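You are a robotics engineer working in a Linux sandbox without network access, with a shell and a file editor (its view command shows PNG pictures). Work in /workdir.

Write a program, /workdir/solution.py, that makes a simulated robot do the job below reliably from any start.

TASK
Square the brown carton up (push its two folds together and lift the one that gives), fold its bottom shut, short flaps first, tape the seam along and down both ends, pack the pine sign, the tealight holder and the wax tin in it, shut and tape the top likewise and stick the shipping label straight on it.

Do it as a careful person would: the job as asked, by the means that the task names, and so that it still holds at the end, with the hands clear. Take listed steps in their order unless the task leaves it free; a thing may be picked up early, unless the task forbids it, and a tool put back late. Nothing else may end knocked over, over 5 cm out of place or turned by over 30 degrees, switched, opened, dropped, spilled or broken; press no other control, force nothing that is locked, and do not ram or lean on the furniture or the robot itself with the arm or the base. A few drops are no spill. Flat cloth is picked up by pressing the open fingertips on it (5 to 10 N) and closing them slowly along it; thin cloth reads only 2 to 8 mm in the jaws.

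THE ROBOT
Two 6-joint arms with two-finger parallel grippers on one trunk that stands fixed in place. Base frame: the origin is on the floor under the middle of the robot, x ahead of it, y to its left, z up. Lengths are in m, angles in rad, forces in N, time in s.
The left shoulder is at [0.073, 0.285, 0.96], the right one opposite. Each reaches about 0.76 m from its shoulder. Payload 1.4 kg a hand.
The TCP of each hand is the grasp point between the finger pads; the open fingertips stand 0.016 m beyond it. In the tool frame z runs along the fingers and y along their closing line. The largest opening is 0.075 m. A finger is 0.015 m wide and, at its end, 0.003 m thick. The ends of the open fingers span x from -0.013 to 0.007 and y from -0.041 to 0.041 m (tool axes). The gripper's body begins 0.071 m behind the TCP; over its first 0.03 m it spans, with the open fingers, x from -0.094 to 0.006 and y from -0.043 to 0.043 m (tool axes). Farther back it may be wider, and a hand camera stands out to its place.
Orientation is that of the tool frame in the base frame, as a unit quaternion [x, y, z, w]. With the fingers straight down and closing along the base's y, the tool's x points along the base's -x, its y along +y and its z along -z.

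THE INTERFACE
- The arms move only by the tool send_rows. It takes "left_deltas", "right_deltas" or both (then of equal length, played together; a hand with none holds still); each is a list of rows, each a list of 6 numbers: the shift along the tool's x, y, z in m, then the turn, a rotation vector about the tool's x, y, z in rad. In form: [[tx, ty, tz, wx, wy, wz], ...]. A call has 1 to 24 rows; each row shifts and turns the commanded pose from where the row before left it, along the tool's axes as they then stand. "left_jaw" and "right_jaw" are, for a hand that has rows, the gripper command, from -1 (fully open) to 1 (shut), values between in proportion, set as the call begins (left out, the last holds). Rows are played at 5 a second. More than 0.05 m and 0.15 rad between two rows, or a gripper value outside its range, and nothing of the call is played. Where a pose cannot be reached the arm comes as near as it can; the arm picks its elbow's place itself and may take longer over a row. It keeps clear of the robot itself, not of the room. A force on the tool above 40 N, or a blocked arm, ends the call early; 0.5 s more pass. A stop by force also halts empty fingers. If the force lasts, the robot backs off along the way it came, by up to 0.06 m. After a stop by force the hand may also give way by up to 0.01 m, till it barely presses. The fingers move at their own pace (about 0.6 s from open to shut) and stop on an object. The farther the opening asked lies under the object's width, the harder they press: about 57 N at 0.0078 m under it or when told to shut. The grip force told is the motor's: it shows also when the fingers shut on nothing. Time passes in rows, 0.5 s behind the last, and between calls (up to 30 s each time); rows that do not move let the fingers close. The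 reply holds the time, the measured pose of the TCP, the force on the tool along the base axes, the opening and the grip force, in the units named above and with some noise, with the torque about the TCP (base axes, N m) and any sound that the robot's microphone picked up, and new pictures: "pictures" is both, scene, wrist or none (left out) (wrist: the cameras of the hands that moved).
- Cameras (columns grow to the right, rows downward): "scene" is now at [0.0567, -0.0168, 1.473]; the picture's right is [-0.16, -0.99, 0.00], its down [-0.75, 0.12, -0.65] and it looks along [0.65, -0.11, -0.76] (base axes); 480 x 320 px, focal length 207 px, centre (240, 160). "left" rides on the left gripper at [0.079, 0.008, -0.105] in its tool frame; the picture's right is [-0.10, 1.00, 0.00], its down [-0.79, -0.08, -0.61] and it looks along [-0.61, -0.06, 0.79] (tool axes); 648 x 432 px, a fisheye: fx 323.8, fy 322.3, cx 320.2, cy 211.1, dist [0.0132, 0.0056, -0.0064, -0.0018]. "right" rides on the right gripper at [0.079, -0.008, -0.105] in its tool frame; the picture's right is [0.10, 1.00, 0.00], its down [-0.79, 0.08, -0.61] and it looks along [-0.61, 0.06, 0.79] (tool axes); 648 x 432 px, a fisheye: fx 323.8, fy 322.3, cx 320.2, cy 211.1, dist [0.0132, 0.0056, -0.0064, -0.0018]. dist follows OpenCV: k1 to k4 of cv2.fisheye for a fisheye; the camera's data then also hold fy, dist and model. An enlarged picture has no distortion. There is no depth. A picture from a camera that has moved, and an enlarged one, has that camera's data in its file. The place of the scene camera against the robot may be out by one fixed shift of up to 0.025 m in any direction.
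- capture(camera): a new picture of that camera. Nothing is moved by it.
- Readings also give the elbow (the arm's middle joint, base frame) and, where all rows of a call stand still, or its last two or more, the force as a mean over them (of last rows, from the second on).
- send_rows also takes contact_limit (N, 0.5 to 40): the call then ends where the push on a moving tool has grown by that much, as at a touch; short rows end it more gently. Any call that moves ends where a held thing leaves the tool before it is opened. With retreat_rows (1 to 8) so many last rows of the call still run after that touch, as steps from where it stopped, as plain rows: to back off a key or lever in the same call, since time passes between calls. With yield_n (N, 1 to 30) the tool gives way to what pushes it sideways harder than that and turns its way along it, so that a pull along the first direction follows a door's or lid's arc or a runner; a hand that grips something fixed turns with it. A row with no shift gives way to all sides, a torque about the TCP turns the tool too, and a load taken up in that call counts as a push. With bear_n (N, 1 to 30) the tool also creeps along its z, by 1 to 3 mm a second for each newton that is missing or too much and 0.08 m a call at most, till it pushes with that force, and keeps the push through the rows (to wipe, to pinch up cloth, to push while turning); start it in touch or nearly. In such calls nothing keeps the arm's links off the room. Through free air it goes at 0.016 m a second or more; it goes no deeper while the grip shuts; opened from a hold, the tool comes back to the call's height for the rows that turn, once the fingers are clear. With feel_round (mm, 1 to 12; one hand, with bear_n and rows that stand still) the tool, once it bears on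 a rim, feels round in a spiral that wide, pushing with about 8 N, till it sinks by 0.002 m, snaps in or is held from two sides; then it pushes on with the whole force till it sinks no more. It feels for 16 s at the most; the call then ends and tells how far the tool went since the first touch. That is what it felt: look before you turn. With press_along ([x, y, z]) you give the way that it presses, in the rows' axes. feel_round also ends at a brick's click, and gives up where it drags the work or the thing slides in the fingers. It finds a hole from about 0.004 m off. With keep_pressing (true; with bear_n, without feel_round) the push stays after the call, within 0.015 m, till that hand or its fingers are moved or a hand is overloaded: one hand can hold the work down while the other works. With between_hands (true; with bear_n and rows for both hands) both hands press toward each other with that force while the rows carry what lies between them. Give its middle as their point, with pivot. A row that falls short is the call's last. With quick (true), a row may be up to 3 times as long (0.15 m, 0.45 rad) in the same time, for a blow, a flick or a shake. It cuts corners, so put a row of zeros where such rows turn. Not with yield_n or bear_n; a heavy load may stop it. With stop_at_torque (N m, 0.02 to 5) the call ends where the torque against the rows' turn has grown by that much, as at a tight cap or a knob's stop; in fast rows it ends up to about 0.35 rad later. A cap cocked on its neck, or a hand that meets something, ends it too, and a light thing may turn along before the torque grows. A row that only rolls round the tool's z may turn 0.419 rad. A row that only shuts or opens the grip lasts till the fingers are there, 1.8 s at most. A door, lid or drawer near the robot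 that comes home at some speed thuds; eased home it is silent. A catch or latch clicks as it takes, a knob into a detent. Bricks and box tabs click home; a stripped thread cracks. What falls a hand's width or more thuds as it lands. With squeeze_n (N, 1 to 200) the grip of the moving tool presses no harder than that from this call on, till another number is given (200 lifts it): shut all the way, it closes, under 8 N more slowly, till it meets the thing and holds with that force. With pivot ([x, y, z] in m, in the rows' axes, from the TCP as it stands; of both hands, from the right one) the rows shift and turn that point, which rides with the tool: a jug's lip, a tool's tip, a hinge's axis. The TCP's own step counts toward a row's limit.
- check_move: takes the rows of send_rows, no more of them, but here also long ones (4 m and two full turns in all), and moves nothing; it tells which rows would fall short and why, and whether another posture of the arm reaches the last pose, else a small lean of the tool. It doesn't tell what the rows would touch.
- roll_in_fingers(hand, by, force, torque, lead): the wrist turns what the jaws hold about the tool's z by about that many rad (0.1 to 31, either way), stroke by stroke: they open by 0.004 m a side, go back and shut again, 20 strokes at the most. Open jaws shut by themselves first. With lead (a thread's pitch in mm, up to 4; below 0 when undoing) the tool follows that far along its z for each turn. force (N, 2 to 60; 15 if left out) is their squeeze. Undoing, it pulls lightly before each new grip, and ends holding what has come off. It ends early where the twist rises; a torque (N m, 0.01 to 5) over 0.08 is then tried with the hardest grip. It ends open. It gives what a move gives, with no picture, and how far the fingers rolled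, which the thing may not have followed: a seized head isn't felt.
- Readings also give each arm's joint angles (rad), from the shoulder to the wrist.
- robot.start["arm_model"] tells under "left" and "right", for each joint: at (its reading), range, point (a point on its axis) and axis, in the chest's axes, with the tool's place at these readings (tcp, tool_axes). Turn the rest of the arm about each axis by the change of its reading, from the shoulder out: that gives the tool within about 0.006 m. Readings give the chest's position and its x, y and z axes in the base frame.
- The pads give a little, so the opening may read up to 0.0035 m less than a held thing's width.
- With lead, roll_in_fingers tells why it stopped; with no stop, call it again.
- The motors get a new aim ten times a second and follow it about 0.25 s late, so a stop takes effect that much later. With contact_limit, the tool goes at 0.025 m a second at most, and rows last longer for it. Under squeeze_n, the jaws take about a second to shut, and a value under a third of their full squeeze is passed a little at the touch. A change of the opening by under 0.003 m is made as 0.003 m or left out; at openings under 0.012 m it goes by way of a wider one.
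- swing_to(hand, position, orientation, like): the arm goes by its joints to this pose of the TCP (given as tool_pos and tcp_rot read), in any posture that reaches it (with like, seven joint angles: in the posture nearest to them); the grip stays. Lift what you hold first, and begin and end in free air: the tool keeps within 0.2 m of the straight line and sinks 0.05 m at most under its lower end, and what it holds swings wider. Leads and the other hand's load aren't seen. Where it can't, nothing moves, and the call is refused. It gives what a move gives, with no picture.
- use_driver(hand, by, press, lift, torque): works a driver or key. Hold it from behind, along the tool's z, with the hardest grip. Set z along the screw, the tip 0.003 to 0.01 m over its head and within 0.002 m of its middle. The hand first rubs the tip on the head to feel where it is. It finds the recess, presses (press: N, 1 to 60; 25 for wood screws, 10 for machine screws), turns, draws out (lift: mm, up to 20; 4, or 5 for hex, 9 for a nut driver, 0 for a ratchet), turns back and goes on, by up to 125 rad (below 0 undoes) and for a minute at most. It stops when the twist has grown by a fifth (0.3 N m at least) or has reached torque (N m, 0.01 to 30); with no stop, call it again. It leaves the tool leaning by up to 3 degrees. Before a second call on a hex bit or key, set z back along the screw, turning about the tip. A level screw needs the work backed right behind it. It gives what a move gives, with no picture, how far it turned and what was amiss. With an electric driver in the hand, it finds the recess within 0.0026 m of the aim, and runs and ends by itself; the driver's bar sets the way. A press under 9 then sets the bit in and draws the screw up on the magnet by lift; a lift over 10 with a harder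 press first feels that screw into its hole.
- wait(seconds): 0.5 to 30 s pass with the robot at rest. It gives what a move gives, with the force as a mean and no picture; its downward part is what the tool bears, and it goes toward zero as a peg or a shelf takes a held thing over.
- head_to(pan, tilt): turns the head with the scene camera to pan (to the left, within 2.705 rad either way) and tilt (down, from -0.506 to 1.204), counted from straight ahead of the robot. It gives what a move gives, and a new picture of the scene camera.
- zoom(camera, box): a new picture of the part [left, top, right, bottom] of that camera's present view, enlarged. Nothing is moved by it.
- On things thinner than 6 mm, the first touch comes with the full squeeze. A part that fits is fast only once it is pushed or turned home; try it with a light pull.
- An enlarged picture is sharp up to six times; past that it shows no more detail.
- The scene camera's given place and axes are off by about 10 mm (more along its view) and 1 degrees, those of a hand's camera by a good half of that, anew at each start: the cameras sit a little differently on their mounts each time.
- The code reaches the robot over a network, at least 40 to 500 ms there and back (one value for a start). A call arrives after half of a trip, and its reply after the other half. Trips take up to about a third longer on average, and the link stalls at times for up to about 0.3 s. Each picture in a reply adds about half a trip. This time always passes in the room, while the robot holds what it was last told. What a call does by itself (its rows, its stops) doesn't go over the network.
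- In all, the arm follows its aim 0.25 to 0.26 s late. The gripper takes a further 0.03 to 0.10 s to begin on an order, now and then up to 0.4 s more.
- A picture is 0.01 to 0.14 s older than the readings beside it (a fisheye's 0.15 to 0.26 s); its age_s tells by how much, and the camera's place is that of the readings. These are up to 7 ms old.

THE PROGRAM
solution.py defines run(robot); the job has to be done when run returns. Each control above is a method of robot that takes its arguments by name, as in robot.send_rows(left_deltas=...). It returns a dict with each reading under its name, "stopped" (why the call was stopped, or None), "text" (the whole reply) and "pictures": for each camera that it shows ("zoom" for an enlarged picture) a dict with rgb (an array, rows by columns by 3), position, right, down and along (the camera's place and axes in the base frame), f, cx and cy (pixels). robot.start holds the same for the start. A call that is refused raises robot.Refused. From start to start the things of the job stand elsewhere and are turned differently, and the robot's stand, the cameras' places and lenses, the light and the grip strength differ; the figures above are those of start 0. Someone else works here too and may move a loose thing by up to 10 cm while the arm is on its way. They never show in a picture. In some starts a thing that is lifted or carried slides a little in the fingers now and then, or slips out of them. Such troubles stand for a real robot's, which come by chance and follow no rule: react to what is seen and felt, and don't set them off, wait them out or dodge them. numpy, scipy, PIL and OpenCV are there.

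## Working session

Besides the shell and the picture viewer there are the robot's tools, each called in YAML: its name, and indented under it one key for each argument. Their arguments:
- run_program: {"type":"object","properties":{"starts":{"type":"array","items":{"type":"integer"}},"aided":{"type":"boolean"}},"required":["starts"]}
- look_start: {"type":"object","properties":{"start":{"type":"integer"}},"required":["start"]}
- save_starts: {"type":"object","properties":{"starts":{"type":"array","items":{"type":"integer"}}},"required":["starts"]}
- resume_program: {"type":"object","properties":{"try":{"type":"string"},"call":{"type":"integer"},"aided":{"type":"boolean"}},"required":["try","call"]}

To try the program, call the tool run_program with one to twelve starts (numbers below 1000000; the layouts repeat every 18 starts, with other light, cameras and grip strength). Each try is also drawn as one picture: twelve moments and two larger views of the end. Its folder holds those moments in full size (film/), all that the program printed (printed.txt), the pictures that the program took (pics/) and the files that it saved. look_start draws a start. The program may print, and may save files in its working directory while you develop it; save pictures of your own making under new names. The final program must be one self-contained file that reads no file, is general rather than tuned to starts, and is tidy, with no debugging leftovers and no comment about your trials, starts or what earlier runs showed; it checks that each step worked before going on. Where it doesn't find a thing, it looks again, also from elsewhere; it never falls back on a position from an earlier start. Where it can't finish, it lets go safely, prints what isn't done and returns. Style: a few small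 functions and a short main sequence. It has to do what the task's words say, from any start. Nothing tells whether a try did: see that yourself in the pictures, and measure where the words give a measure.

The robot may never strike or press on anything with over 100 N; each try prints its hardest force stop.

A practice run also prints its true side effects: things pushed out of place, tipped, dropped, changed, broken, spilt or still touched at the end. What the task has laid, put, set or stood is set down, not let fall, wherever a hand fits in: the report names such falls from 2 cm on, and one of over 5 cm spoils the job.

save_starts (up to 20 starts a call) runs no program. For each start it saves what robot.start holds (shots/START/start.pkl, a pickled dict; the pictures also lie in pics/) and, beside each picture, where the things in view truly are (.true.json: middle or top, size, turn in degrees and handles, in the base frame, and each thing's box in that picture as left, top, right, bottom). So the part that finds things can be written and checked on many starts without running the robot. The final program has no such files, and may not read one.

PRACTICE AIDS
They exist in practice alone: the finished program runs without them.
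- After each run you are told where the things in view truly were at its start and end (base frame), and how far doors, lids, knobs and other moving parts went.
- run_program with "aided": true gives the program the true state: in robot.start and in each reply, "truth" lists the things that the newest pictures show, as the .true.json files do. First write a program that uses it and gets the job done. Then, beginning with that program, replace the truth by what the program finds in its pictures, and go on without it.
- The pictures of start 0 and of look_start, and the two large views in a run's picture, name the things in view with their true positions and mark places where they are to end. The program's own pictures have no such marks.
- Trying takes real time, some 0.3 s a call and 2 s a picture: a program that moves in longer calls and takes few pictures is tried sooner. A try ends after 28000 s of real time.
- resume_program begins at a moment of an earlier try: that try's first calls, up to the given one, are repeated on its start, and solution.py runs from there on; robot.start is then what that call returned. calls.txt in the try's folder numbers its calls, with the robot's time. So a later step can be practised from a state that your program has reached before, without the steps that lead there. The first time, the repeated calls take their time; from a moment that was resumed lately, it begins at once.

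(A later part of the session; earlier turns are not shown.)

```bash
cd /workdir && cat src/d_find.py src/d_head.py
```

```text
# ---------------------------------------------------------------- finding the things

BLACK_BOARD, RED_BOARD = (0.33, 0.28, 0.015), (0.2, 0.26, 0.015)
LABEL_HEIGHT = BOARD + 0.075
PLATE_EDGE = np.array([0.156, -0.25, 0.893])
COLOUR_AND_SWING = {'pine sign': ('wood', 90), 'tealight holder': ('walnut', 45), 'wax tin': ('green', 0)}
MOUNT_SPREAD = 0.01


def standing(x, size, foot):
    return Block(np.array([x[0], x[1], foot + size[2] / 2]), yawed(x[2]), np.array(size) / 2)


def slab(size, foot):
    """The shape, by (x, y, yaw), of a block that stands at height foot."""
    return lambda x: solid(box_faces(standing(x, size, foot)))


def square(middle, axes, side):
    return np.array([(middle - axes @ [side / 2, side / 2, 0], side * axes[:, 0], side * axes[:, 1])])


def good_shape(name, foot):
    def shape(x):
        block = standing(x, GOODS[name], foot)
        top = block.middle + block.half[2] * UP
        if name == 'wax tin':
            rim, height = ring(top, block.axes, 0.028, 16), 2 * block.half[2] * UP
            wall = np.concatenate([ring(top, block.axes, 0.027, 16), np.tile(-height, (16, 1, 1))], 1)
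            return np.vstack([wall, square(top, block.axes, 0.039)]), np.vstack([rim, rim - [height, ZERO]])
        return solid(box_faces(block), ring(top, block.axes, 0.0204) if name == 'tealight holder' else NOTHING)
    return shape


def gun_shape(gun):
    def top(point, z):
        return gun.roller + gun.axes @ (point + z * UP)

    handle = box_faces(Block(top(np.array([-0.231, 0.033, 0]), 0), gun.axes, np.array([0.064, 0.01, 0.018])))
    rings = [ring(top(point, z), gun.axes, radius)
             for point, z, radius in ((ROLL, 0.026, 0.053), (ROLL, 0.026, 0.0375), (ROLL, 0.029, 0.0145), (ZERO, 0.0275, ROLLER))]
    return np.vstack([handle, square(top(ROLL, 0.026), gun.axes, 0.04)]), np.vstack([sides(handle), *rings])


def lying_gun(x):
    """The gun on its board, by (x, y, yaw) of its roll."""
    return Gun(np.array([x[0], x[1], BOARD + 0.029]) - yawed(x[2]) @ ROLL, yawed(x[2]))


def leaflet(x):
    axes = yawed(x[2]) @ turn(LEFT, 35)
    return Block(on_table(x) + axes @ [0.1, 0, 0.156], axes, np.array([0.1, 0.214, 0.15]))


def leaflet_shape(x):
    return NO_FACES, sides(box_faces(leaflet(x))[3:4])


def plate_shape(x):
    return NO_FACES, np.array([(PLATE_EDGE, 0.35 * LEFT)])


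def carton_of(box, x):
    return box._replace(foot=on_table(x), yaw=x[2], skew=x[3], flaps=tuple(x[4:]))


def carton_shape(box):
    """The carton's shape by (x, y, yaw, skew, four flaps)."""
    return lambda x: solid(carton_of(box, x).faces())


def carton_numbers(box):
    return np.array([*box.foot[:2], box.yaw, box.skew, *box.flaps])


def fit(view, shape, colour, guess, reach, swing):
    """(x, y, yaw) of a thing of a known shape and colour."""
    paint = view.paint(colour)
    x = view.search(shape, np.array(guess, float), paint, reach, swing, max(0.004, reach / 8))[0]
    x = view.search(shape, x, paint, max(0.006, reach / 8), min(swing, 4), 0.003, 2)[0]
    return view.refine(shape, x, [0.01, 0.01, 3])


def fit_carton(view, box, reach=0.024, swing=10):
    """The carton near a guess."""
    shape, paint = carton_shape(box), view.paint('card')

    def varied(x, index, values):
        return [np.concatenate([x[:index], [value], x[index + 1:]]) for value in values]

    def sharpness(x):
        return view.match(Sketch(shape(x), view.eye), paint * (box.turns == LYING), 1)[0]

    shears, folds = box.turns in (LYING, BOTTOM_UP) and not box.taped, box.turns in (BOTTOM_UP, UPRIGHT) and not box.taped
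    x = view.search(shape, carton_numbers(box), paint, reach, swing, 0.008 if reach < 0.05 else 0.012)[0]
    if shears:
        skews = (FLAT, 13, 22, 32, 43, 54, 65, 75, 83, 90, 98, 108) if box.turns == LYING else (68, 75, 82, 90, 98)
        tries = varied(x, 3, [skew for skew in skews if abs(skew - box.skew) < 25])
        x = max((view.search(shape, t, paint, 0.016, 0 if box.turns == LYING else 5) for t in tries), key=lambda found: found[1])[0]
    x = view.search(shape, x, paint, 0.008, 4, 0.004, 2)[0]
    spread = [0.01, 0.01, 3, *np.where([shears and x[3] > FLAT] + [folds] * 4, 4, 1e-3)]
    x = view.refine(shape, x, spread)
    if box.turns == LYING and x[3] > 50:
        skews = np.add.outer([x[3], 180 - x[3]], np.arange(-9, 10, 1.5)).flat
        x = max((t + np.pad(0.15 * (cos(t[3]) - cos(x[3])) * yawed(x[2])[:2, 1], (0, 6)) for t in varied(x, 3, skews)), key=sharpness)
    elif folds:
        for index, (guess, most) in enumerate(zip(box.flaps, (97, 97, 112, 112)), 4):
            x = max(varied(x, index, range(-45, most, 3)), key=lambda t: sharpness(t) - 0.0004 * min(abs(t[index] - guess), 50))
    return carton_of(box, view.refine(shape, x, spread, (2, 2)))


def fit_held_gun(view, gun, grip):
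    """The gun near a guess, which is off mainly by a turn about the grip."""
    def turned(x):
        spin = Rot.from_rotvec(x[3:]).as_matrix()
        return Gun(grip + x[:3] + spin @ (gun.roller - grip), spin @ gun.axes)

    def shape(x):
        return gun_shape(turned(x))

    paint, swings = view.paint('red'), np.arange(-0.2, 0.21, 0.05)
    tries = [np.concatenate([ZERO, gun.axes @ [0, a, b]]) for a in swings for b in swings[2:-2]]
    x = max(tries, key=lambda x: view.match(Sketch(shape(x), view.eye), paint, 5)[0])
    return turned(view.refine(shape, x, [0.003, 0.003, 0.003, 0.05, 0.05, 0.05]))


def fingertip(view, tip, way):
    """Where the shut fingers end in a picture: at the last grey along their way."""
    pixel, ahead = view.project(tip), unit(view.project(tip + 0.01 * way) - view.project(tip))
    scale = view.focal / norm(tip - view.eye)
    grey = np.argwhere(cv2.morphologyEx((view.colour('grey') > 0.5).astype(np.uint8), cv2.MORPH_OPEN, np.ones((3, 3))))[:, ::-1]
    grey = grey[norm(grey - pixel) < 0.04 * scale]
    if len(grey) < 30:
        return None
    reach = (grey - pixel) @ ahead
    return grey[reach > reach.max() - 0.002 * scale].mean(0) if reach.max() < 0.032 * scale else None


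def plate_offset(view):
    """How far ahead of its place the edge of the robot's own plate seems to lie."""
    offsets = np.arange(-0.05, 0.05, 0.001)
    grid = PLATE_EDGE + offsets[:, None, None] * AHEAD + np.linspace(0, 0.35, 30)[:, None] * LEFT
    return offsets[np.cumsum(view.sample(view.colour('grey'), view.project(grid)).mean(1) - 0.6).argmax()]


def table_edge(view, middle):
    xs = np.arange(0.19, 0.5, 0.004)
    grid = on_table([0, middle[1]]) + xs[:, None, None] * AHEAD + np.linspace(-0.2, 0.2, 30)[:, None] * LEFT
    return xs[np.cumsum(view.sample(view.colour('wood'), view.project(grid)).mean(1) - 0.7).argmin()]


def calibrate(sights, mount):
    """The camera's mount that fits best to things of known size and height; a sight is (view, shape, (x, y, yaw))."""
    numbers = np.concatenate([mount / MOUNT_SPREAD, np.zeros(3 * len(sights))])

    def shapes(numbers):
        for (view, shape, x), change in zip(sights, numbers[6:].reshape(-1, 3)):
            view.remount(numbers[:6] * MOUNT_SPREAD)
            yield view, shape(x + change * [0.05, 0.05, 5])

    for reach in (6, 5, 4, 3, 2, 2):
        misses = [view.sightings(shape, reach, 0.008) for view, shape in shapes(numbers)]
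        numbers = adjust(lambda numbers: np.concatenate([miss(shape) for miss, (_, shape) in zip(misses, shapes(numbers))]), numbers)
    return numbers[:6] * MOUNT_SPREAD


class Eyes:
    """The head camera, and what is known of the things on the table."""

    def __init__(self, robot, arms):
        self.robot, self.arms, self.things = robot, arms, arms.things
        self.mount, self.whole, self.box, self.site, self.table_edge = np.zeros(6), None, None, None, None
        self.lying_gun, self.may_have_turns = None, {LYING}

    def hidden(self, with_load=True):
        return np.vstack([self.arms.body(hand)[:None if with_load else BODY_BALLS] for hand in SIDE])

    def overview(self):
        self.whole = View(self.robot.head_to(pan=0, tilt=1.0)['pictures']['scene'], self.mount, None, self.hidden())
        return self.whole

    def look(self, point, size, with_load=True):
        """An enlarged picture that reaches size up and down from a point."""
        half = min(160, size * self.whole.focal / ((point - self.whole.eye) @ self.whole.axes[:, 2])) * np.array([1.5, 1])
        middle = np.clip(self.whole.project(point), half, [480, 320] - half)
        reply = self.robot.zoom(camera='scene', box=[int(v) for v in (*(middle - half), *(middle + half))])
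        return View(reply['pictures']['zoom'], self.mount, self.whole, self.hidden(with_load))

    def board(self, name, size, colour, near, swing):
        middle = self.whole.peak(colour, BOARD, 0.22, near, (0.28, 0.32))
        view, shape = self.look(middle, 0.24), slab(size, TABLE)
        x = fit(view, shape, colour, [*middle[:2], 0], 0.08, swing)
        expect(view.quality(shape(x), colour)[1] > 0.08, f'the {name} is not found')
        self.things[name] = standing(x, size, TABLE)
        return view, shape, x

    def take_stock(self):
        """Find everything anew; gives the sights that the camera can be checked by."""
        self.overview()
        sights = [self.board('black board', BLACK_BOARD, 'black', (0.5, 0.38), 30),
                  self.board('red board', RED_BOARD, 'maroon', (0.45, -0.4), 90),
                  self.find_carton(self.whole.peak('card', TABLE + 0.03, 0.25, (0.42, 0), (0.25, 0.4)))]
        middle, board = self.box.middle, self.things['black board']
        self.things['feeder'] = Block(board.middle + board.axes @ [0.083, 0.072, 0.045], board.axes, np.array([0.069, 0.06, 0.0375]))
        self.things['leaflet'] = leaflet(fit(self.whole, leaflet_shape, 'grey', [middle[0] + 0.2, middle[1], 0], 0.13, 5))
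        self.table_edge = table_edge(self.whole, middle)
        return sights

    def survey(self):
        """Find the things, and how the camera sits: by the things' sizes, the robot's own plate and its fingertips."""
        self.mount[0] -= plate_offset(self.overview())
        self.mount = calibrate(self.take_stock() + [(self.whole, plate_shape, ZERO)], self.mount)
        self.whole.remount(self.mount)
        self.gun()
        self.mount[:2] += self.fingertip_offset()[:2] * [0.5, 1]
        self.arms.park()
        self.take_stock()

    def fingertip_offset(self):
        middle, offsets = np.array([np.clip(self.box.foot[0] - 0.03, 0.33, 0.44), self.box.middle[1], TABLE + 0.1]), []

        def pose(hand, tilt, toward):
            return Pose(middle + 0.04 * SIDE[hand] * LEFT, leaning(hand, self.box._replace(yaw=0), tilt, toward, 180))

        self.arms.travel(opening=0, **{hand: pose(hand, *best(lambda *style: min(0.03, self.arms.room(**{hand: [pose(hand, *style)]})),
                                                               (25, 33, 41), (45, 60, 75))) for hand in SIDE})
        self.arms.grip(left=0, right=0)
        view = self.look(middle, 0.09)
        for hand in SIDE:
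            tip = self.arms.where(hand)
            pixel = fingertip(view, tip, self.arms.reading(hand)[1][:, 2])
            offsets += [] if pixel is None else [tip - view.at_height(pixel, tip[2])]
        return np.mean(offsets or [ZERO], 0)

    def foresee(self, **changes):
        self.box = self.box._replace(**changes)
        self.things['carton'] = self.box.block()

    def shows_carton(self, view, box):
        shown, edges, colour = view.quality(solid(box.faces()), 'card')
        return shown > 0.25 and edges > 0.13 and colour > 0.25

    def carton(self, **changes):
        """The carton, looked for where it should be after the given changes, and then around there."""
        self.foresee(**changes)
        view = self.look(self.box.block().middle, 0.19)
        box = fit_carton(view, self.box)
        if np.abs(np.subtract(box.flaps, self.box.flaps)).max() > 25:
            box = fit_carton(view, box._replace(skew=self.box.skew))
        if self.shows_carton(view, box):
            self.foresee(**box._asdict())
        else:
            self.find_carton(self.box.middle)
        self.may_have_turns = {self.box.turns}
        return self.box

    def find_carton(self, middle):
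        """Look for the carton in a wide picture, in each of the ways that it may lie."""
        view, found = self.look(middle, 0.27), []
        for turns in self.may_have_turns:
            for skew in (FLAT, 32, 54, 83) if turns == LYING else (90,):
                guess = self.box if self.box and self.box.turns == turns else Carton(ZERO, 0, turns)
                guess = guess._replace(foot=on_table(middle), skew=skew)
                found.append(fit_carton(view, guess._replace(foot=2 * guess.foot - on_table(guess.middle)), 0.11, 40))
        box = max(found, key=lambda box: view.merit(solid(box.faces()), 'card'))
        expect(self.shows_carton(view, box), 'the carton is not found')
        self.box = box
        self.foresee()
        return view, lambda x: solid(box._replace(foot=on_table(x), yaw=x[2], skew=FLAT).faces()), carton_numbers(box)[:3]

    def good(self, name):
        """One of the goods, looked for around where it was, then all over the right half of the table."""
        board = self.things['red board']
        was, (colour, swing) = self.things.get(name, board), COLOUR_AND_SWING[name]
        for middle, reach in ((was.middle, 0.11), (board.middle, 0.2), (board.middle + 0.25 * LEFT, 0.2)):
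            view = self.look(middle, reach + 0.05)
            x = fit(view, good_shape(name, BOARD), colour, [*middle[:2], yaw_of(was.axes[:, 0])], reach, swing)
            foot = BOARD if board.gap(on_table(x) + 0.005 * UP) < 0 else TABLE
            x = fit(view, good_shape(name, foot), colour, x, 0.016, min(swing, 5))
            shown, edges, coloured = view.quality(good_shape(name, foot)(x), colour)  # DEV overlay(view, '%s q%.2f %.2f %.2f' % (name, shown, edges, coloured), good_shape(name, foot)(x))
            if shown > 0.3 and edges > 0.15 and coloured > 0.5:
                self.things[name] = standing(x, GOODS[name], foot)
                return self.things[name]
        raise Trouble(f'the {name} is not found')

    def foresee_gun(self, gun):
        self.lying_gun, self.things['gun'] = gun, gun.block()

    def gun(self):
        """The lying gun, looked for where it should be and by its red hub."""
        def shape(x):
            return gun_shape(lying_gun(x))

        board = self.things['black board'].middle
        view = self.look(board, 0.22)
        found = [fit(view, shape, 'red', [*view.peak('red', BOARD + 0.055, 0.075, board, (0.28, 0.28))[:2], 0], 0.009, 180)]
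        if self.lying_gun:
            roll = self.lying_gun.roller + self.lying_gun.axes @ ROLL
            known = np.array([*roll[:2], yaw_of(self.lying_gun.axes[:, 0])])
            found += [known, fit(view, shape, 'red', known, 0.012, 5)]
        x = max(found, key=lambda x: view.merit(shape(x), 'red'))
        expect(view.quality(shape(x), 'red')[1] > 0.14, 'the tape gun is not found')
        self.foresee_gun(lying_gun(x))
        return self.lying_gun

    def held_gun(self, guess):
        view = self.look(guess.roller + guess.axes @ [-0.1, 0.03, 0], 0.14, with_load=False)
        gun = fit_held_gun(view, guess, self.arms.where('left', ZERO))
        expect(view.quality(gun_shape(gun), 'red')[1] > 0.1, 'the tape gun is not seen in the hand')
        return gun
```

```bash
cd /workdir && cat src/e_square.py src/f_turn.py
```

```text
# ---------------------------------------------------------------- squaring up


def aimed(box, ahead=0, aside=0, spin=0):
    """Fingers down, then pointed ahead and to the left by so many degrees."""
    return box.axes @ turn(AHEAD, aside) @ turn(LEFT, -ahead) @ down(spin)


def approach(arms, look, poses, **how):
    """Bring hands to their poses before a thing, and follow it if it has been moved meanwhile."""
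    thing = look()
    for _ in range(4):
        goals = poses(thing)
        arms.travel(**goals, **how)
        thing = look()
        if all(norm(pose.point - goals[hand].point) < 0.012 for hand, pose in poses(thing).items()):
            return thing
    raise Trouble('it does not stay in its place')


def board_gaps(arms, box):
    corners = box.corners() * [1, 1, 0] + (TABLE + 0.007) * UP
    return [arms.things[name].gap(corners).min() for name in ('black board', 'red board', 'leaflet')]


def pin(box, style, inward, height):
    """The left fingertips at the carton's near (side 1) or far edge, where the lower layer stands out a little.
    They come inward by a swing about the shoulder, which keeps their height."""
    side, lean, aside = style
    arm = box.foot + 0.04 * box.along - 0.1255 * side * box.across - shoulder('left')
    swing = yawed(np.degrees(inward / (np.cross(UP, arm) @ box.across)) * side)
    return Pose(shoulder('left') + swing @ arm + height * UP, swing @ aimed(box, side * lean, aside, -90))


def pin_style(arms, eyes, box):
    """The best way to pin the carton where it lies, and the room that it leaves."""
    def room(*style):
        poses = [pin(box, style, inward, 0.005) for inward in (-0.022, 0.01)]
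        on_top = pin(box, style, -0.014, 0).point[0] - eyes.table_edge
        return min(0.01, on_top, arms.room(['carton'], left=poses)) - 0.0002 * (14 - style[1])

    style = best(room, (1, -1), (14, 8), (-5, -20))
    return style, room(*style)


def flat_place(arms, eyes, box):
    def at(x, y):
        return box._replace(foot=on_table([x, y]), yaw=0)

    def merit(x):
        return pin_style(arms, eyes, at(x, 0.02))[1] + min(board_gaps(arms, at(x, 0.02))[2], 0.03) - 0.02 * abs(x - 0.39)

    x, = best(merit, max(0.315, eyes.table_edge + 0.1) + np.arange(0, 0.13, 0.01))
    return at(x, *best(lambda y: min(*board_gaps(arms, at(x, y))[:2], 0.03) - 0.05 * abs(y - 0.03), np.arange(-0.1, 0.2, 0.005)))


def lay_out(arms, eyes):
    """Drag the flat carton to where there is room beside both folds and at one of its open edges."""
    def hands(box, height=0.0, force=0.0):
        axes = {hand: aimed(box, np.interp(box.foot[0], [0.33, 0.45], [3, 18]), -15 * SIDE[hand]) for hand in SIDE}
        return {hand: Pose(box.foot + ahead * box.across + s * box.along + (0.008 + height) * UP, axes[hand], -force * UP)
                for hand, s in (('left', 0.05), ('right', -0.2))}

    box = eyes.box
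    goal = flat_place(arms, eyes, box)
    ahead = max(0, 0.335 - min(box.foot[0], goal.foot[0]))
    for _ in range(4):
        if (norm(box.foot - goal.foot) < 0.03 and abs(box.yaw) < 5 and min(board_gaps(arms, box)) > min(board_gaps(arms, goal)) - 0.01
                and pin_style(arms, eyes, box)[1] > 0.001):
            return
        box = approach(arms, eyes.carton, lambda box: hands(box, 0.035), opening=0)
        arms.move(step=0.012, rest=1, **in_step(hands(box), hands(box, 0, 8), hands(goal, 0, 8)))
        for _ in range(2):
            for hand in SIDE:
                arms.trim(hand, AHEAD, LEFT)
            arms.move(rest=1, **hands(goal, 0, 8))
        arms.move(step=0.015, **in_step(hands(goal, 0, 2), hands(goal, 0.05)))
        box = eyes.carton(foot=goal.foot, yaw=0)


def pin_lower_layer(arms, eyes, style):
    """Bring the fingertips over the lower layer till they meet the upper one, and press down there."""
    hover = 0.0055
    for _ in range(4):
        box = eyes.carton()
        arms.move(step=0.008, rest=1, left=[pin(box, style, -0.015, height) for height in (0.02, -0.008)])
        floor, height = arms.where('left')[2], -0.005
        for _ in range(10):
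            short = floor + hover - arms.where('left')[2]
            if short < 0.0007:
                break
            height += min(short, 0.003)
            arms.move(left=pin(box, style, -0.015, height))
        arms.move(rest=1, left=[pin(box, style, inward, height) for inward in np.linspace(-0.015, 0.007, 8)])
        came_at = arms.where('left')[2] - floor
        arms.move(step=0.003, rest=2, left=[pin(box, style, 0.009, height - 0.008), pin(box, style, 0.009, floor - TABLE + CARD).pushing(-16 * UP)])
        rests_at = arms.where('left')[2] - floor  # DEV log(arms, 'came %.4f rests %.4f' % (came_at, rests_at))
        if 0.001 < rests_at < 0.0055:
            return eyes.carton()
        hover = np.clip(came_at + (0.0015 if rests_at < 0.003 else -0.002), 0.0045, 0.008)
        arms.move(step=0.01, left=[pin(box, style, 0.006, 0.012), pin(box, style, -0.005, 0.02)])
    raise Trouble('the lower layer is not pinned')


def loosen(arms, eyes):
    """Start the stiff folds: hold the lower layer down, and push the fold that gives up toward that finger."""
    def finger(box, skew, out=0.0, height=0.0):
        under = 0.006 * (sin(skew) * box.along + cos(skew) * UP)
        return Pose(box.fold(skew) - 0.07 * style[0] * box.across - under - out * box.along + height * UP, aimed(box, 4, 30))

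    def push(skew, force, press=0.0):
        pose = finger(box, skew, 0, floor)
        way = unit(held.point - pose.point)
        return dict(left=held.pushing(-18 * UP - 0.6 * force * way * [1, 1, 0]), right=pose.pushing(force * way - press * UP))

    style = pin_style(arms, eyes, eyes.box)[0]
    approach(arms, eyes.carton, lambda box: dict(left=pin(box, style, -0.015, 0.03), right=finger(box, 0, 0.02, 0.035)), opening=0)
    box = pin_lower_layer(arms, eyes, style)
    held = Pose(arms.where('left'), arms.aim('left').axes)
    arms.move(step=0.006, rest=1, right=[finger(box, 0, 0.012, height) for height in (0.025, -0.005)])
    floor = arms.where('right')[2] - TABLE
    arms.move(step=0.004, rest=1, right=[finger(box, 1, 0.012, floor + 0.002), finger(box, 1, -0.004, floor + 0.001)])
    arms.move(step=0.006, rest=2, **in_step(push(1, 2, 2), push(1, 8, 3)))
    for stage in ((10, 11), (17, 14), (23, 15), (26, 17)):
        arms.move(step=0.006, rest=2, **push(*stage))
        if arms.where('right')[2] - floor > box.fold(15)[2] or norm(arms.lag('right')) > 0.035:
            break
    arms.move(rest=6, **{hand: arms.aim(hand) for hand in SIDE})
    arms.move(step=0.01, **in_step(push(18, 6), push(8, 1)))
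    arms.move(step=0.015, left=[held, pin(box, style, -0.005, 0.06)], right=[finger(box, 0, 0.025, z) for z in (0.02, 0.05)])
    eyes.foresee(skew=FLAT)


def push_folds(arms, eyes):
    """Push the two folds together and lift the one that gives, till the carton leans the other way."""
    def hands(box, skew, force=0.0, lean=0.0, out=0.0, height=0.0):
        foot = box.foot - 0.012 * box.across
        fixed, gives = foot + HALF_LENGTH * box.along, box._replace(foot=foot).fold(skew)
        way = unit(gives - fixed)
        left = fixed + (0.003 + out) * box.along + (floor['left'] + 0.001 + height) * UP
        right = gives - (0.009 + out) * box.along + (floor['right'] + height - 0.15 * sin(bite) - CARD) * UP
        return dict(left=Pose(left, aimed(box, ahead, -lean), force * way * [1, 1, 0.3]),
                    right=Pose(right, aimed(box, ahead, np.interp(skew, [10, 70], [10, 0])), -force * way))

    def push(*stages, rest=1):
        arms.move(step=0.008, rest=rest, **in_step(*(hands(box, *stage) for stage in stages)))

    box, floor = eyes.box, dict.fromkeys(SIDE, 0.0)
    bite, ahead = min(box.skew, 8), np.interp(box.foot[0], [0.35, 0.47], [5, 20])
    box = approach(arms, eyes.carton, lambda box: hands(box, box.skew, 0, 0, 0.014, 0.035), opening=0)
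    arms.move(step=0.005, rest=1, **hands(box, bite, 0, 0, 0.014, -0.008))
    floor = {hand: arms.where(hand)[2] - TABLE for hand in SIDE}
    push((box.skew, 0, 0, 0.014, 0.003), (box.skew, 0, 0, -0.004, 0.002), rest=2)
    for stage in ((box.skew, 8), (12, 12), (28, 12), (45, 11)):
        push((max(stage[0], box.skew), stage[1]), rest=2)
    box = eyes.carton(skew=45)
    expect(box.skew > 28, 'the carton does not open')
    push((60, 8, 3))
    box = box._replace(foot=box.foot + min(0, -0.09 - box.foot[1]) * box.along)
    push((62, 6, 8))
    box = eyes.carton(foot=box.foot + arms.lag('right') * [0, -1, 0], skew=62)
    floor['left'] = arms.where('left')[2] - TABLE
    push((65, 6, 10), (78, 5, 25), (90, 4, 35), (100, 4, 42), (110, 4, 50), (124, 4, 55), rest=15)
    arms.move(step=0.012, **in_step(*(hands(box, skew, 0, 45) for skew in (105, 90, 75, 60)), hands(box, 60, 0, 45, 0.03, 0.05)))
    eyes.foresee(skew=75)


def press_over(arms, eyes):
    """Lean the carton over as far as its folds go, from where it springs back to square."""
    def finger(box, skew, height=0.0, force=0.0):
        moment = 0.55 * np.clip((skew - box.skew) / 48, 0, 1)
        push = (moment / 0.15 + force * cos(skew)) / sin(skew) * box.along - force * UP
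        return Pose(box.fold(skew) + 0.025 * box.along + (CARD + height) * UP, aimed(box, 8, 5), push if force else ZERO)

    def stop(box, out=0.0, height=0.0, force=0.0):
        return Pose(box.foot + (HALF_LENGTH + CARD + out) * box.along + (0.006 + height) * UP, aimed(box, 10, -48), -force * box.along)

    box = approach(arms, eyes.carton, lambda box: dict(left=stop(box, 0.02, 0.02), right=finger(box, box.skew, 0.03)), opening=0)
    arms.move(step=0.005, rest=1, left=stop(box, 0.002), right=finger(box, box.skew, -0.006))
    height = (arms.where('right') - finger(box, box.skew).point)[2]
    arms.move(step=0.007, **in_step(*(dict(left=stop(box, 0, 0, 2), right=finger(box, skew, height, 6)) for skew in np.linspace(box.skew, 105, 4))))
    arms.move(step=0.015, left=[stop(box, 0.05, 0.02), stop(box, 0.11, 0.05)])
    arms.move(step=0.007, rest=10, right=[finger(box, skew, height, 6) for skew in (115, 127, 139)])
    arms.move(step=0.01, right=[finger(box, skew, height, 5) for skew in (125, 112, 104)] + [finger(box, 98, height), finger(box, 98, 0.05)])
    eyes.foresee(skew=90)


def square_up(arms, eyes):
    for _ in range(6):
        skew = eyes.carton().skew
        if abs(skew - 90) < 4:
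            return
        if skew < 15:
            lay_out(arms, eyes)
            loosen(arms, eyes)
        (push_folds if skew < 55 else press_over)(arms, eyes)
    raise Trouble('the carton is not square')


# ---------------------------------------------------------------- moving and tipping the carton


def leaning(hand, box, tilt, toward, spin=0):
    """Fingers at the hand's end of the carton: tilted from level toward ahead (0) or down (90), and spun about their length."""
    inward, lean = -SIDE[hand] * box.along, cos(toward) * box.across - sin(toward) * UP
    return frame(cos(tilt) * inward + sin(tilt) * lean, lean) @ yawed(spin)


def touching(point, normal, axes, force=0.0):
    """The leading edge of the fingertips on a surface, pressing on it."""
    return Pose(point, axes, -force * normal, np.array([np.interp(normal @ axes[:, 0], [-0.1, 0.1], [0.005, -0.011]), 0, 0.015]))


def on_end(hand, box, point, style, out=0.0, force=0.0):
    """The open jaws astride the end wall's edge: one finger's pad on that wall, across from a point in the carton's middle plane."""
    outward, pad = SIDE[hand] * box.along, np.array([-0.003, -0.0375 * sin(style[2]), 0.016])
    return Pose(point + (HALF_LENGTH + CARD + out) * outward, leaning(hand, box, *style), -force * outward, pad)


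def slide(arms, eyes, foot, yaw, near=0.015, straight=4):
    """Take the carton between the hands and slide it to a place."""
    def hand_at(hand, box, style, out=0.0, force=0.0):
        return on_end(hand, box, box.middle + (0.038 if box.turns in (LYING, LYING_TAPED) else 0.02) * UP, style, out, force)

    def hands(box, *how):
        return {hand: hand_at(hand, box, styles[hand], *how) for hand in SIDE}

    def room(hand, style):
        return min(0.012, arms.room(['carton'], 0.075, **{hand: [hand_at(hand, b, style, 0.02) for b in (box, goal)]}))

    for _ in range(4):
        box = eyes.carton()
        if norm(box.foot - foot) < near and abs(box.yaw - yaw) < straight:
            return
        goal = box._replace(foot=foot, yaw=yaw)
        styles = {hand: best(lambda *style: room(hand, style), (30, 38), (70, 85, 58), (90, -90)) for hand in SIDE}  # DEV print(styles, [round(float(room(h, styles[h])), 3) for h in SIDE])
        box = approach(arms, eyes.carton, lambda box: hands(box, 0.045), opening=0.075)
        squeeze = 3.5 if box.turns == LYING else 6
        arms.move(step=0.01, **in_step(hands(box, -0.002), hands(box, 0, squeeze)))
        way = [box._replace(foot=box.foot + k * (foot - box.foot), yaw=box.yaw + k * (yaw - box.yaw)) for k in (0.33, 0.67, 1)]
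        arms.move(step=0.015, rest=1, **in_step(*(hands(b, 0, squeeze) for b in way)))
        for hand in SIDE:
            arms.trim(hand, goal.across)
        arms.move(rest=1, **hands(goal, 0, squeeze))
        arms.move(step=0.012, **in_step(hands(goal), hands(goal, 0.05)))
        eyes.foresee(foot=foot, yaw=yaw)
    raise Trouble('the carton does not stay where it is slid to')


def on_upper_flap(box, site, style, angle, lift=0.0):
    """The left hand on the lying carton's upper flap, as the carton rises by angle on its far edge and comes to the site."""
    aside, tilt, flip = style
    k, beyond = np.interp(angle, [25, 72], [0, 1]), LONG_HINGE + (CARD if box.taped else FLAP)
    axes = yawed((1 - k) * box.yaw)
    pivot = (1 - k) * (box.foot + beyond * box.across) + k * (site - (HALF_WIDTH + CARD) * AHEAD)
    edge = pivot + axes @ turn(LEFT, angle) @ [-LONG_HINGE - FLAP - beyond, aside, 2 * HALF_WIDTH + 1.5 * CARD] + lift * UP
    inward, along, normal = (axes @ turn(LEFT, np.interp(angle, [0, 25, 72, 90], [38, 38, 90, 95]))).T
    fingers = sin(tilt) * inward - cos(tilt) * along
    return Pose(edge + 0.026 * inward, frame(fingers, flip * np.cross(normal, fingers)))


def rising_style(arms, box, site):
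    """The best way to stand the carton up from where it lies, and the room that it leaves."""
    def room(*style):
        way = [on_upper_flap(box, site, style, angle, 0.01) for angle in (0, 25, 50, 72, 90)]
        return min(0.02, arms.room(['carton'], 0.04, left=[way[0].back(0.06), *way]))

    style = best(room, (0.035, 0.055), (40, 30), (1, -1))
    return style, room(*style)


def lying_site(arms, eyes, box):
    """The nearest place where the lying carton leaves the left hand room at its open end."""
    def at(x, y, yaw):
        return box._replace(foot=on_table([x, y]), yaw=yaw)

    def merit(*place):
        black, red, leaflet = board_gaps(arms, at(*place))
        room = min(0.012, black + 0.005, red, leaflet + 0.004, rising_style(arms, at(*place), eyes.site)[1])
        return room - 0.02 * norm(at(*place).foot - box.foot) - 0.00005 * abs(place[2] - box.yaw)

    return at(*best(merit, eyes.site[0] + np.arange(-0.02, 0.07, 0.02), eyes.site[1] + np.arange(-0.12, 0.01, 0.03), (0, -10, -20)))


def stand_up(arms, eyes):
    """Hook the lying carton's upper flap, pinch it as the carton rises on its far edge, and stand it on that end."""
    def pinch(box, *how):
        return on_upper_flap(box, eyes.site, style, *how)

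    style = rising_style(arms, eyes.carton(), eyes.site)[0]  # DEV print(rising_style(arms, eyes.box, eyes.site))
    box = approach(arms, eyes.carton, lambda box: dict(left=pinch(box, 0, 0.008).back(0.06)), opening=0.065)
    arms.move(step=0.012, rest=1, left=pinch(box, 0, 0.005))
    arms.grip(left=0.024)
    arms.move(step=0.012, left=[pinch(box, angle) for angle in (8, 16, 22)])
    arms.move(rest=3, opening=0, left=pinch(box, 25))
    expect(0.0005 < arms.gap('left') < 0.008, 'the flap is not between the fingers')
    eyes.may_have_turns = {box.turns, box.turns + 1}
    arms.move(step=0.015, rest=1, left=[pinch(box, *how) for how in ((35, 0.01), (47, 0.02), (60, 0.02), (72, 0.025))])
    arms.trim('left')
    arms.move(step=0.008, rest=1, left=[pinch(box, *how) for how in ((78, 0.012), (84, 0.003), (90, -0.005))])
    arms.grip(left=0.04)
    arms.move(step=0.02, left=[pinch(box, 90, lift) for lift in (0.02, 0.07)])
    eyes.foresee(foot=eyes.site, yaw=0, turns=box.turns + 1, flaps=OPEN, taped=False)


def lay_down(arms, eyes, foot):
    """Lift the taped carton by its ends, turn it onto its far side and set it down."""
    def hand_at(hand, box, style, k, lift=0.0, out=0.0, force=0.0):
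        start, end = box.middle - 0.04 * box.across + 0.015 * UP, foot + 0.015 * AHEAD + (HALF_WIDTH + CARD + 0.04) * UP
        return on_end(hand, box, start + k * (end - start) + lift * UP, np.add(style, [0, 62 * k, 0]), out, force)

    def hands(box, *how):
        return {hand: hand_at(hand, box, styles[hand], *how) for hand in SIDE}

    def room(hand, style):
        way = [hand_at(hand, box, style, *how) for how in ((0, 0, 0.04), (0, 0), (0.5, 0.05), (1, 0.03), (1, -0.005), (1, 0, 0.04))]
        return min(0.012, arms.room(['carton'], 0.075, **{hand: way}))

    box = eyes.carton()
    styles = {hand: best(lambda *style: room(hand, style), (26, 32), (35, 45, 25), (90, -90)) for hand in SIDE}  # DEV print(styles, [round(float(room(h, styles[h])), 3) for h in SIDE])
    box = approach(arms, eyes.carton, lambda box: hands(box, 0, 0, 0.045), opening=0.075)
    arms.move(step=0.01, rest=1, **hands(box, 0, 0, 0.012))
    for hand in SIDE:
        arms.trim(hand, box.across, UP)
    arms.move(step=0.006, rest=2, **in_step(hands(box, 0, 0, -0.004), hands(box, 0, 0, 0, 9)))
    eyes.may_have_turns = {BOTTOM_UP, LYING_TAPED}
    arms.move(step=0.008, **in_step(*(hands(box, k, lift, 0, 9) for k, lift in ((0.1, 0.025), (0.3, 0.05), (0.55, 0.062), (0.8, 0.06), (1, 0.045)))))
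    arms.move(step=0.005, rest=1, **hands(box, 1, -0.008, 0, 6))
    arms.move(step=0.012, **in_step(hands(box, 1), hands(box, 1, 0.005, 0.05)))
    eyes.foresee(foot=foot, turns=LYING_TAPED)


def turn_to(arms, eyes, turns):
    for _ in range(6):
        box = eyes.carton()
        if box.turns == turns:
            return
        if box.turns == BOTTOM_UP:
            place = lying_site(arms, eyes, box._replace(turns=LYING_TAPED, yaw=0))
            slide(arms, eyes, on_table([eyes.site[0], place.foot[1]]), 0, 0.025, 7)
            lay_down(arms, eyes, place.foot)
        else:
            place = lying_site(arms, eyes, box)
            if rising_style(arms, box, eyes.site)[1] < min(0.008, rising_style(arms, place, eyes.site)[1]):
                slide(arms, eyes, place.foot, place.yaw, 0.015, 5)
            stand_up(arms, eyes)
    raise Trouble('the carton does not turn over')


def choose_site(arms, box):
    """Where the carton is to stand: in easy reach, clear of the leaflet, and with room for the right hand."""
    def merit(x, y):
        black, red, leaflet = np.min([board_gaps(arms, Carton(on_table([x, y]), yaw, UPRIGHT)) for yaw in (0, TAPING_YAW)], 0)
        return min(black, 0.02) + 2 * min(leaflet, 0.03) + 0.1 * min(red, 0.15) - 0.2 * abs(y - 0.03) - 0.1 * abs(x - 0.38)

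    nearest = max(0.32, box.corners()[:, 0].min() + 0.085)
    return on_table(best(merit, nearest + np.arange(0, 0.07, 0.01), np.arange(-0.08, 0.12, 0.01)))
```

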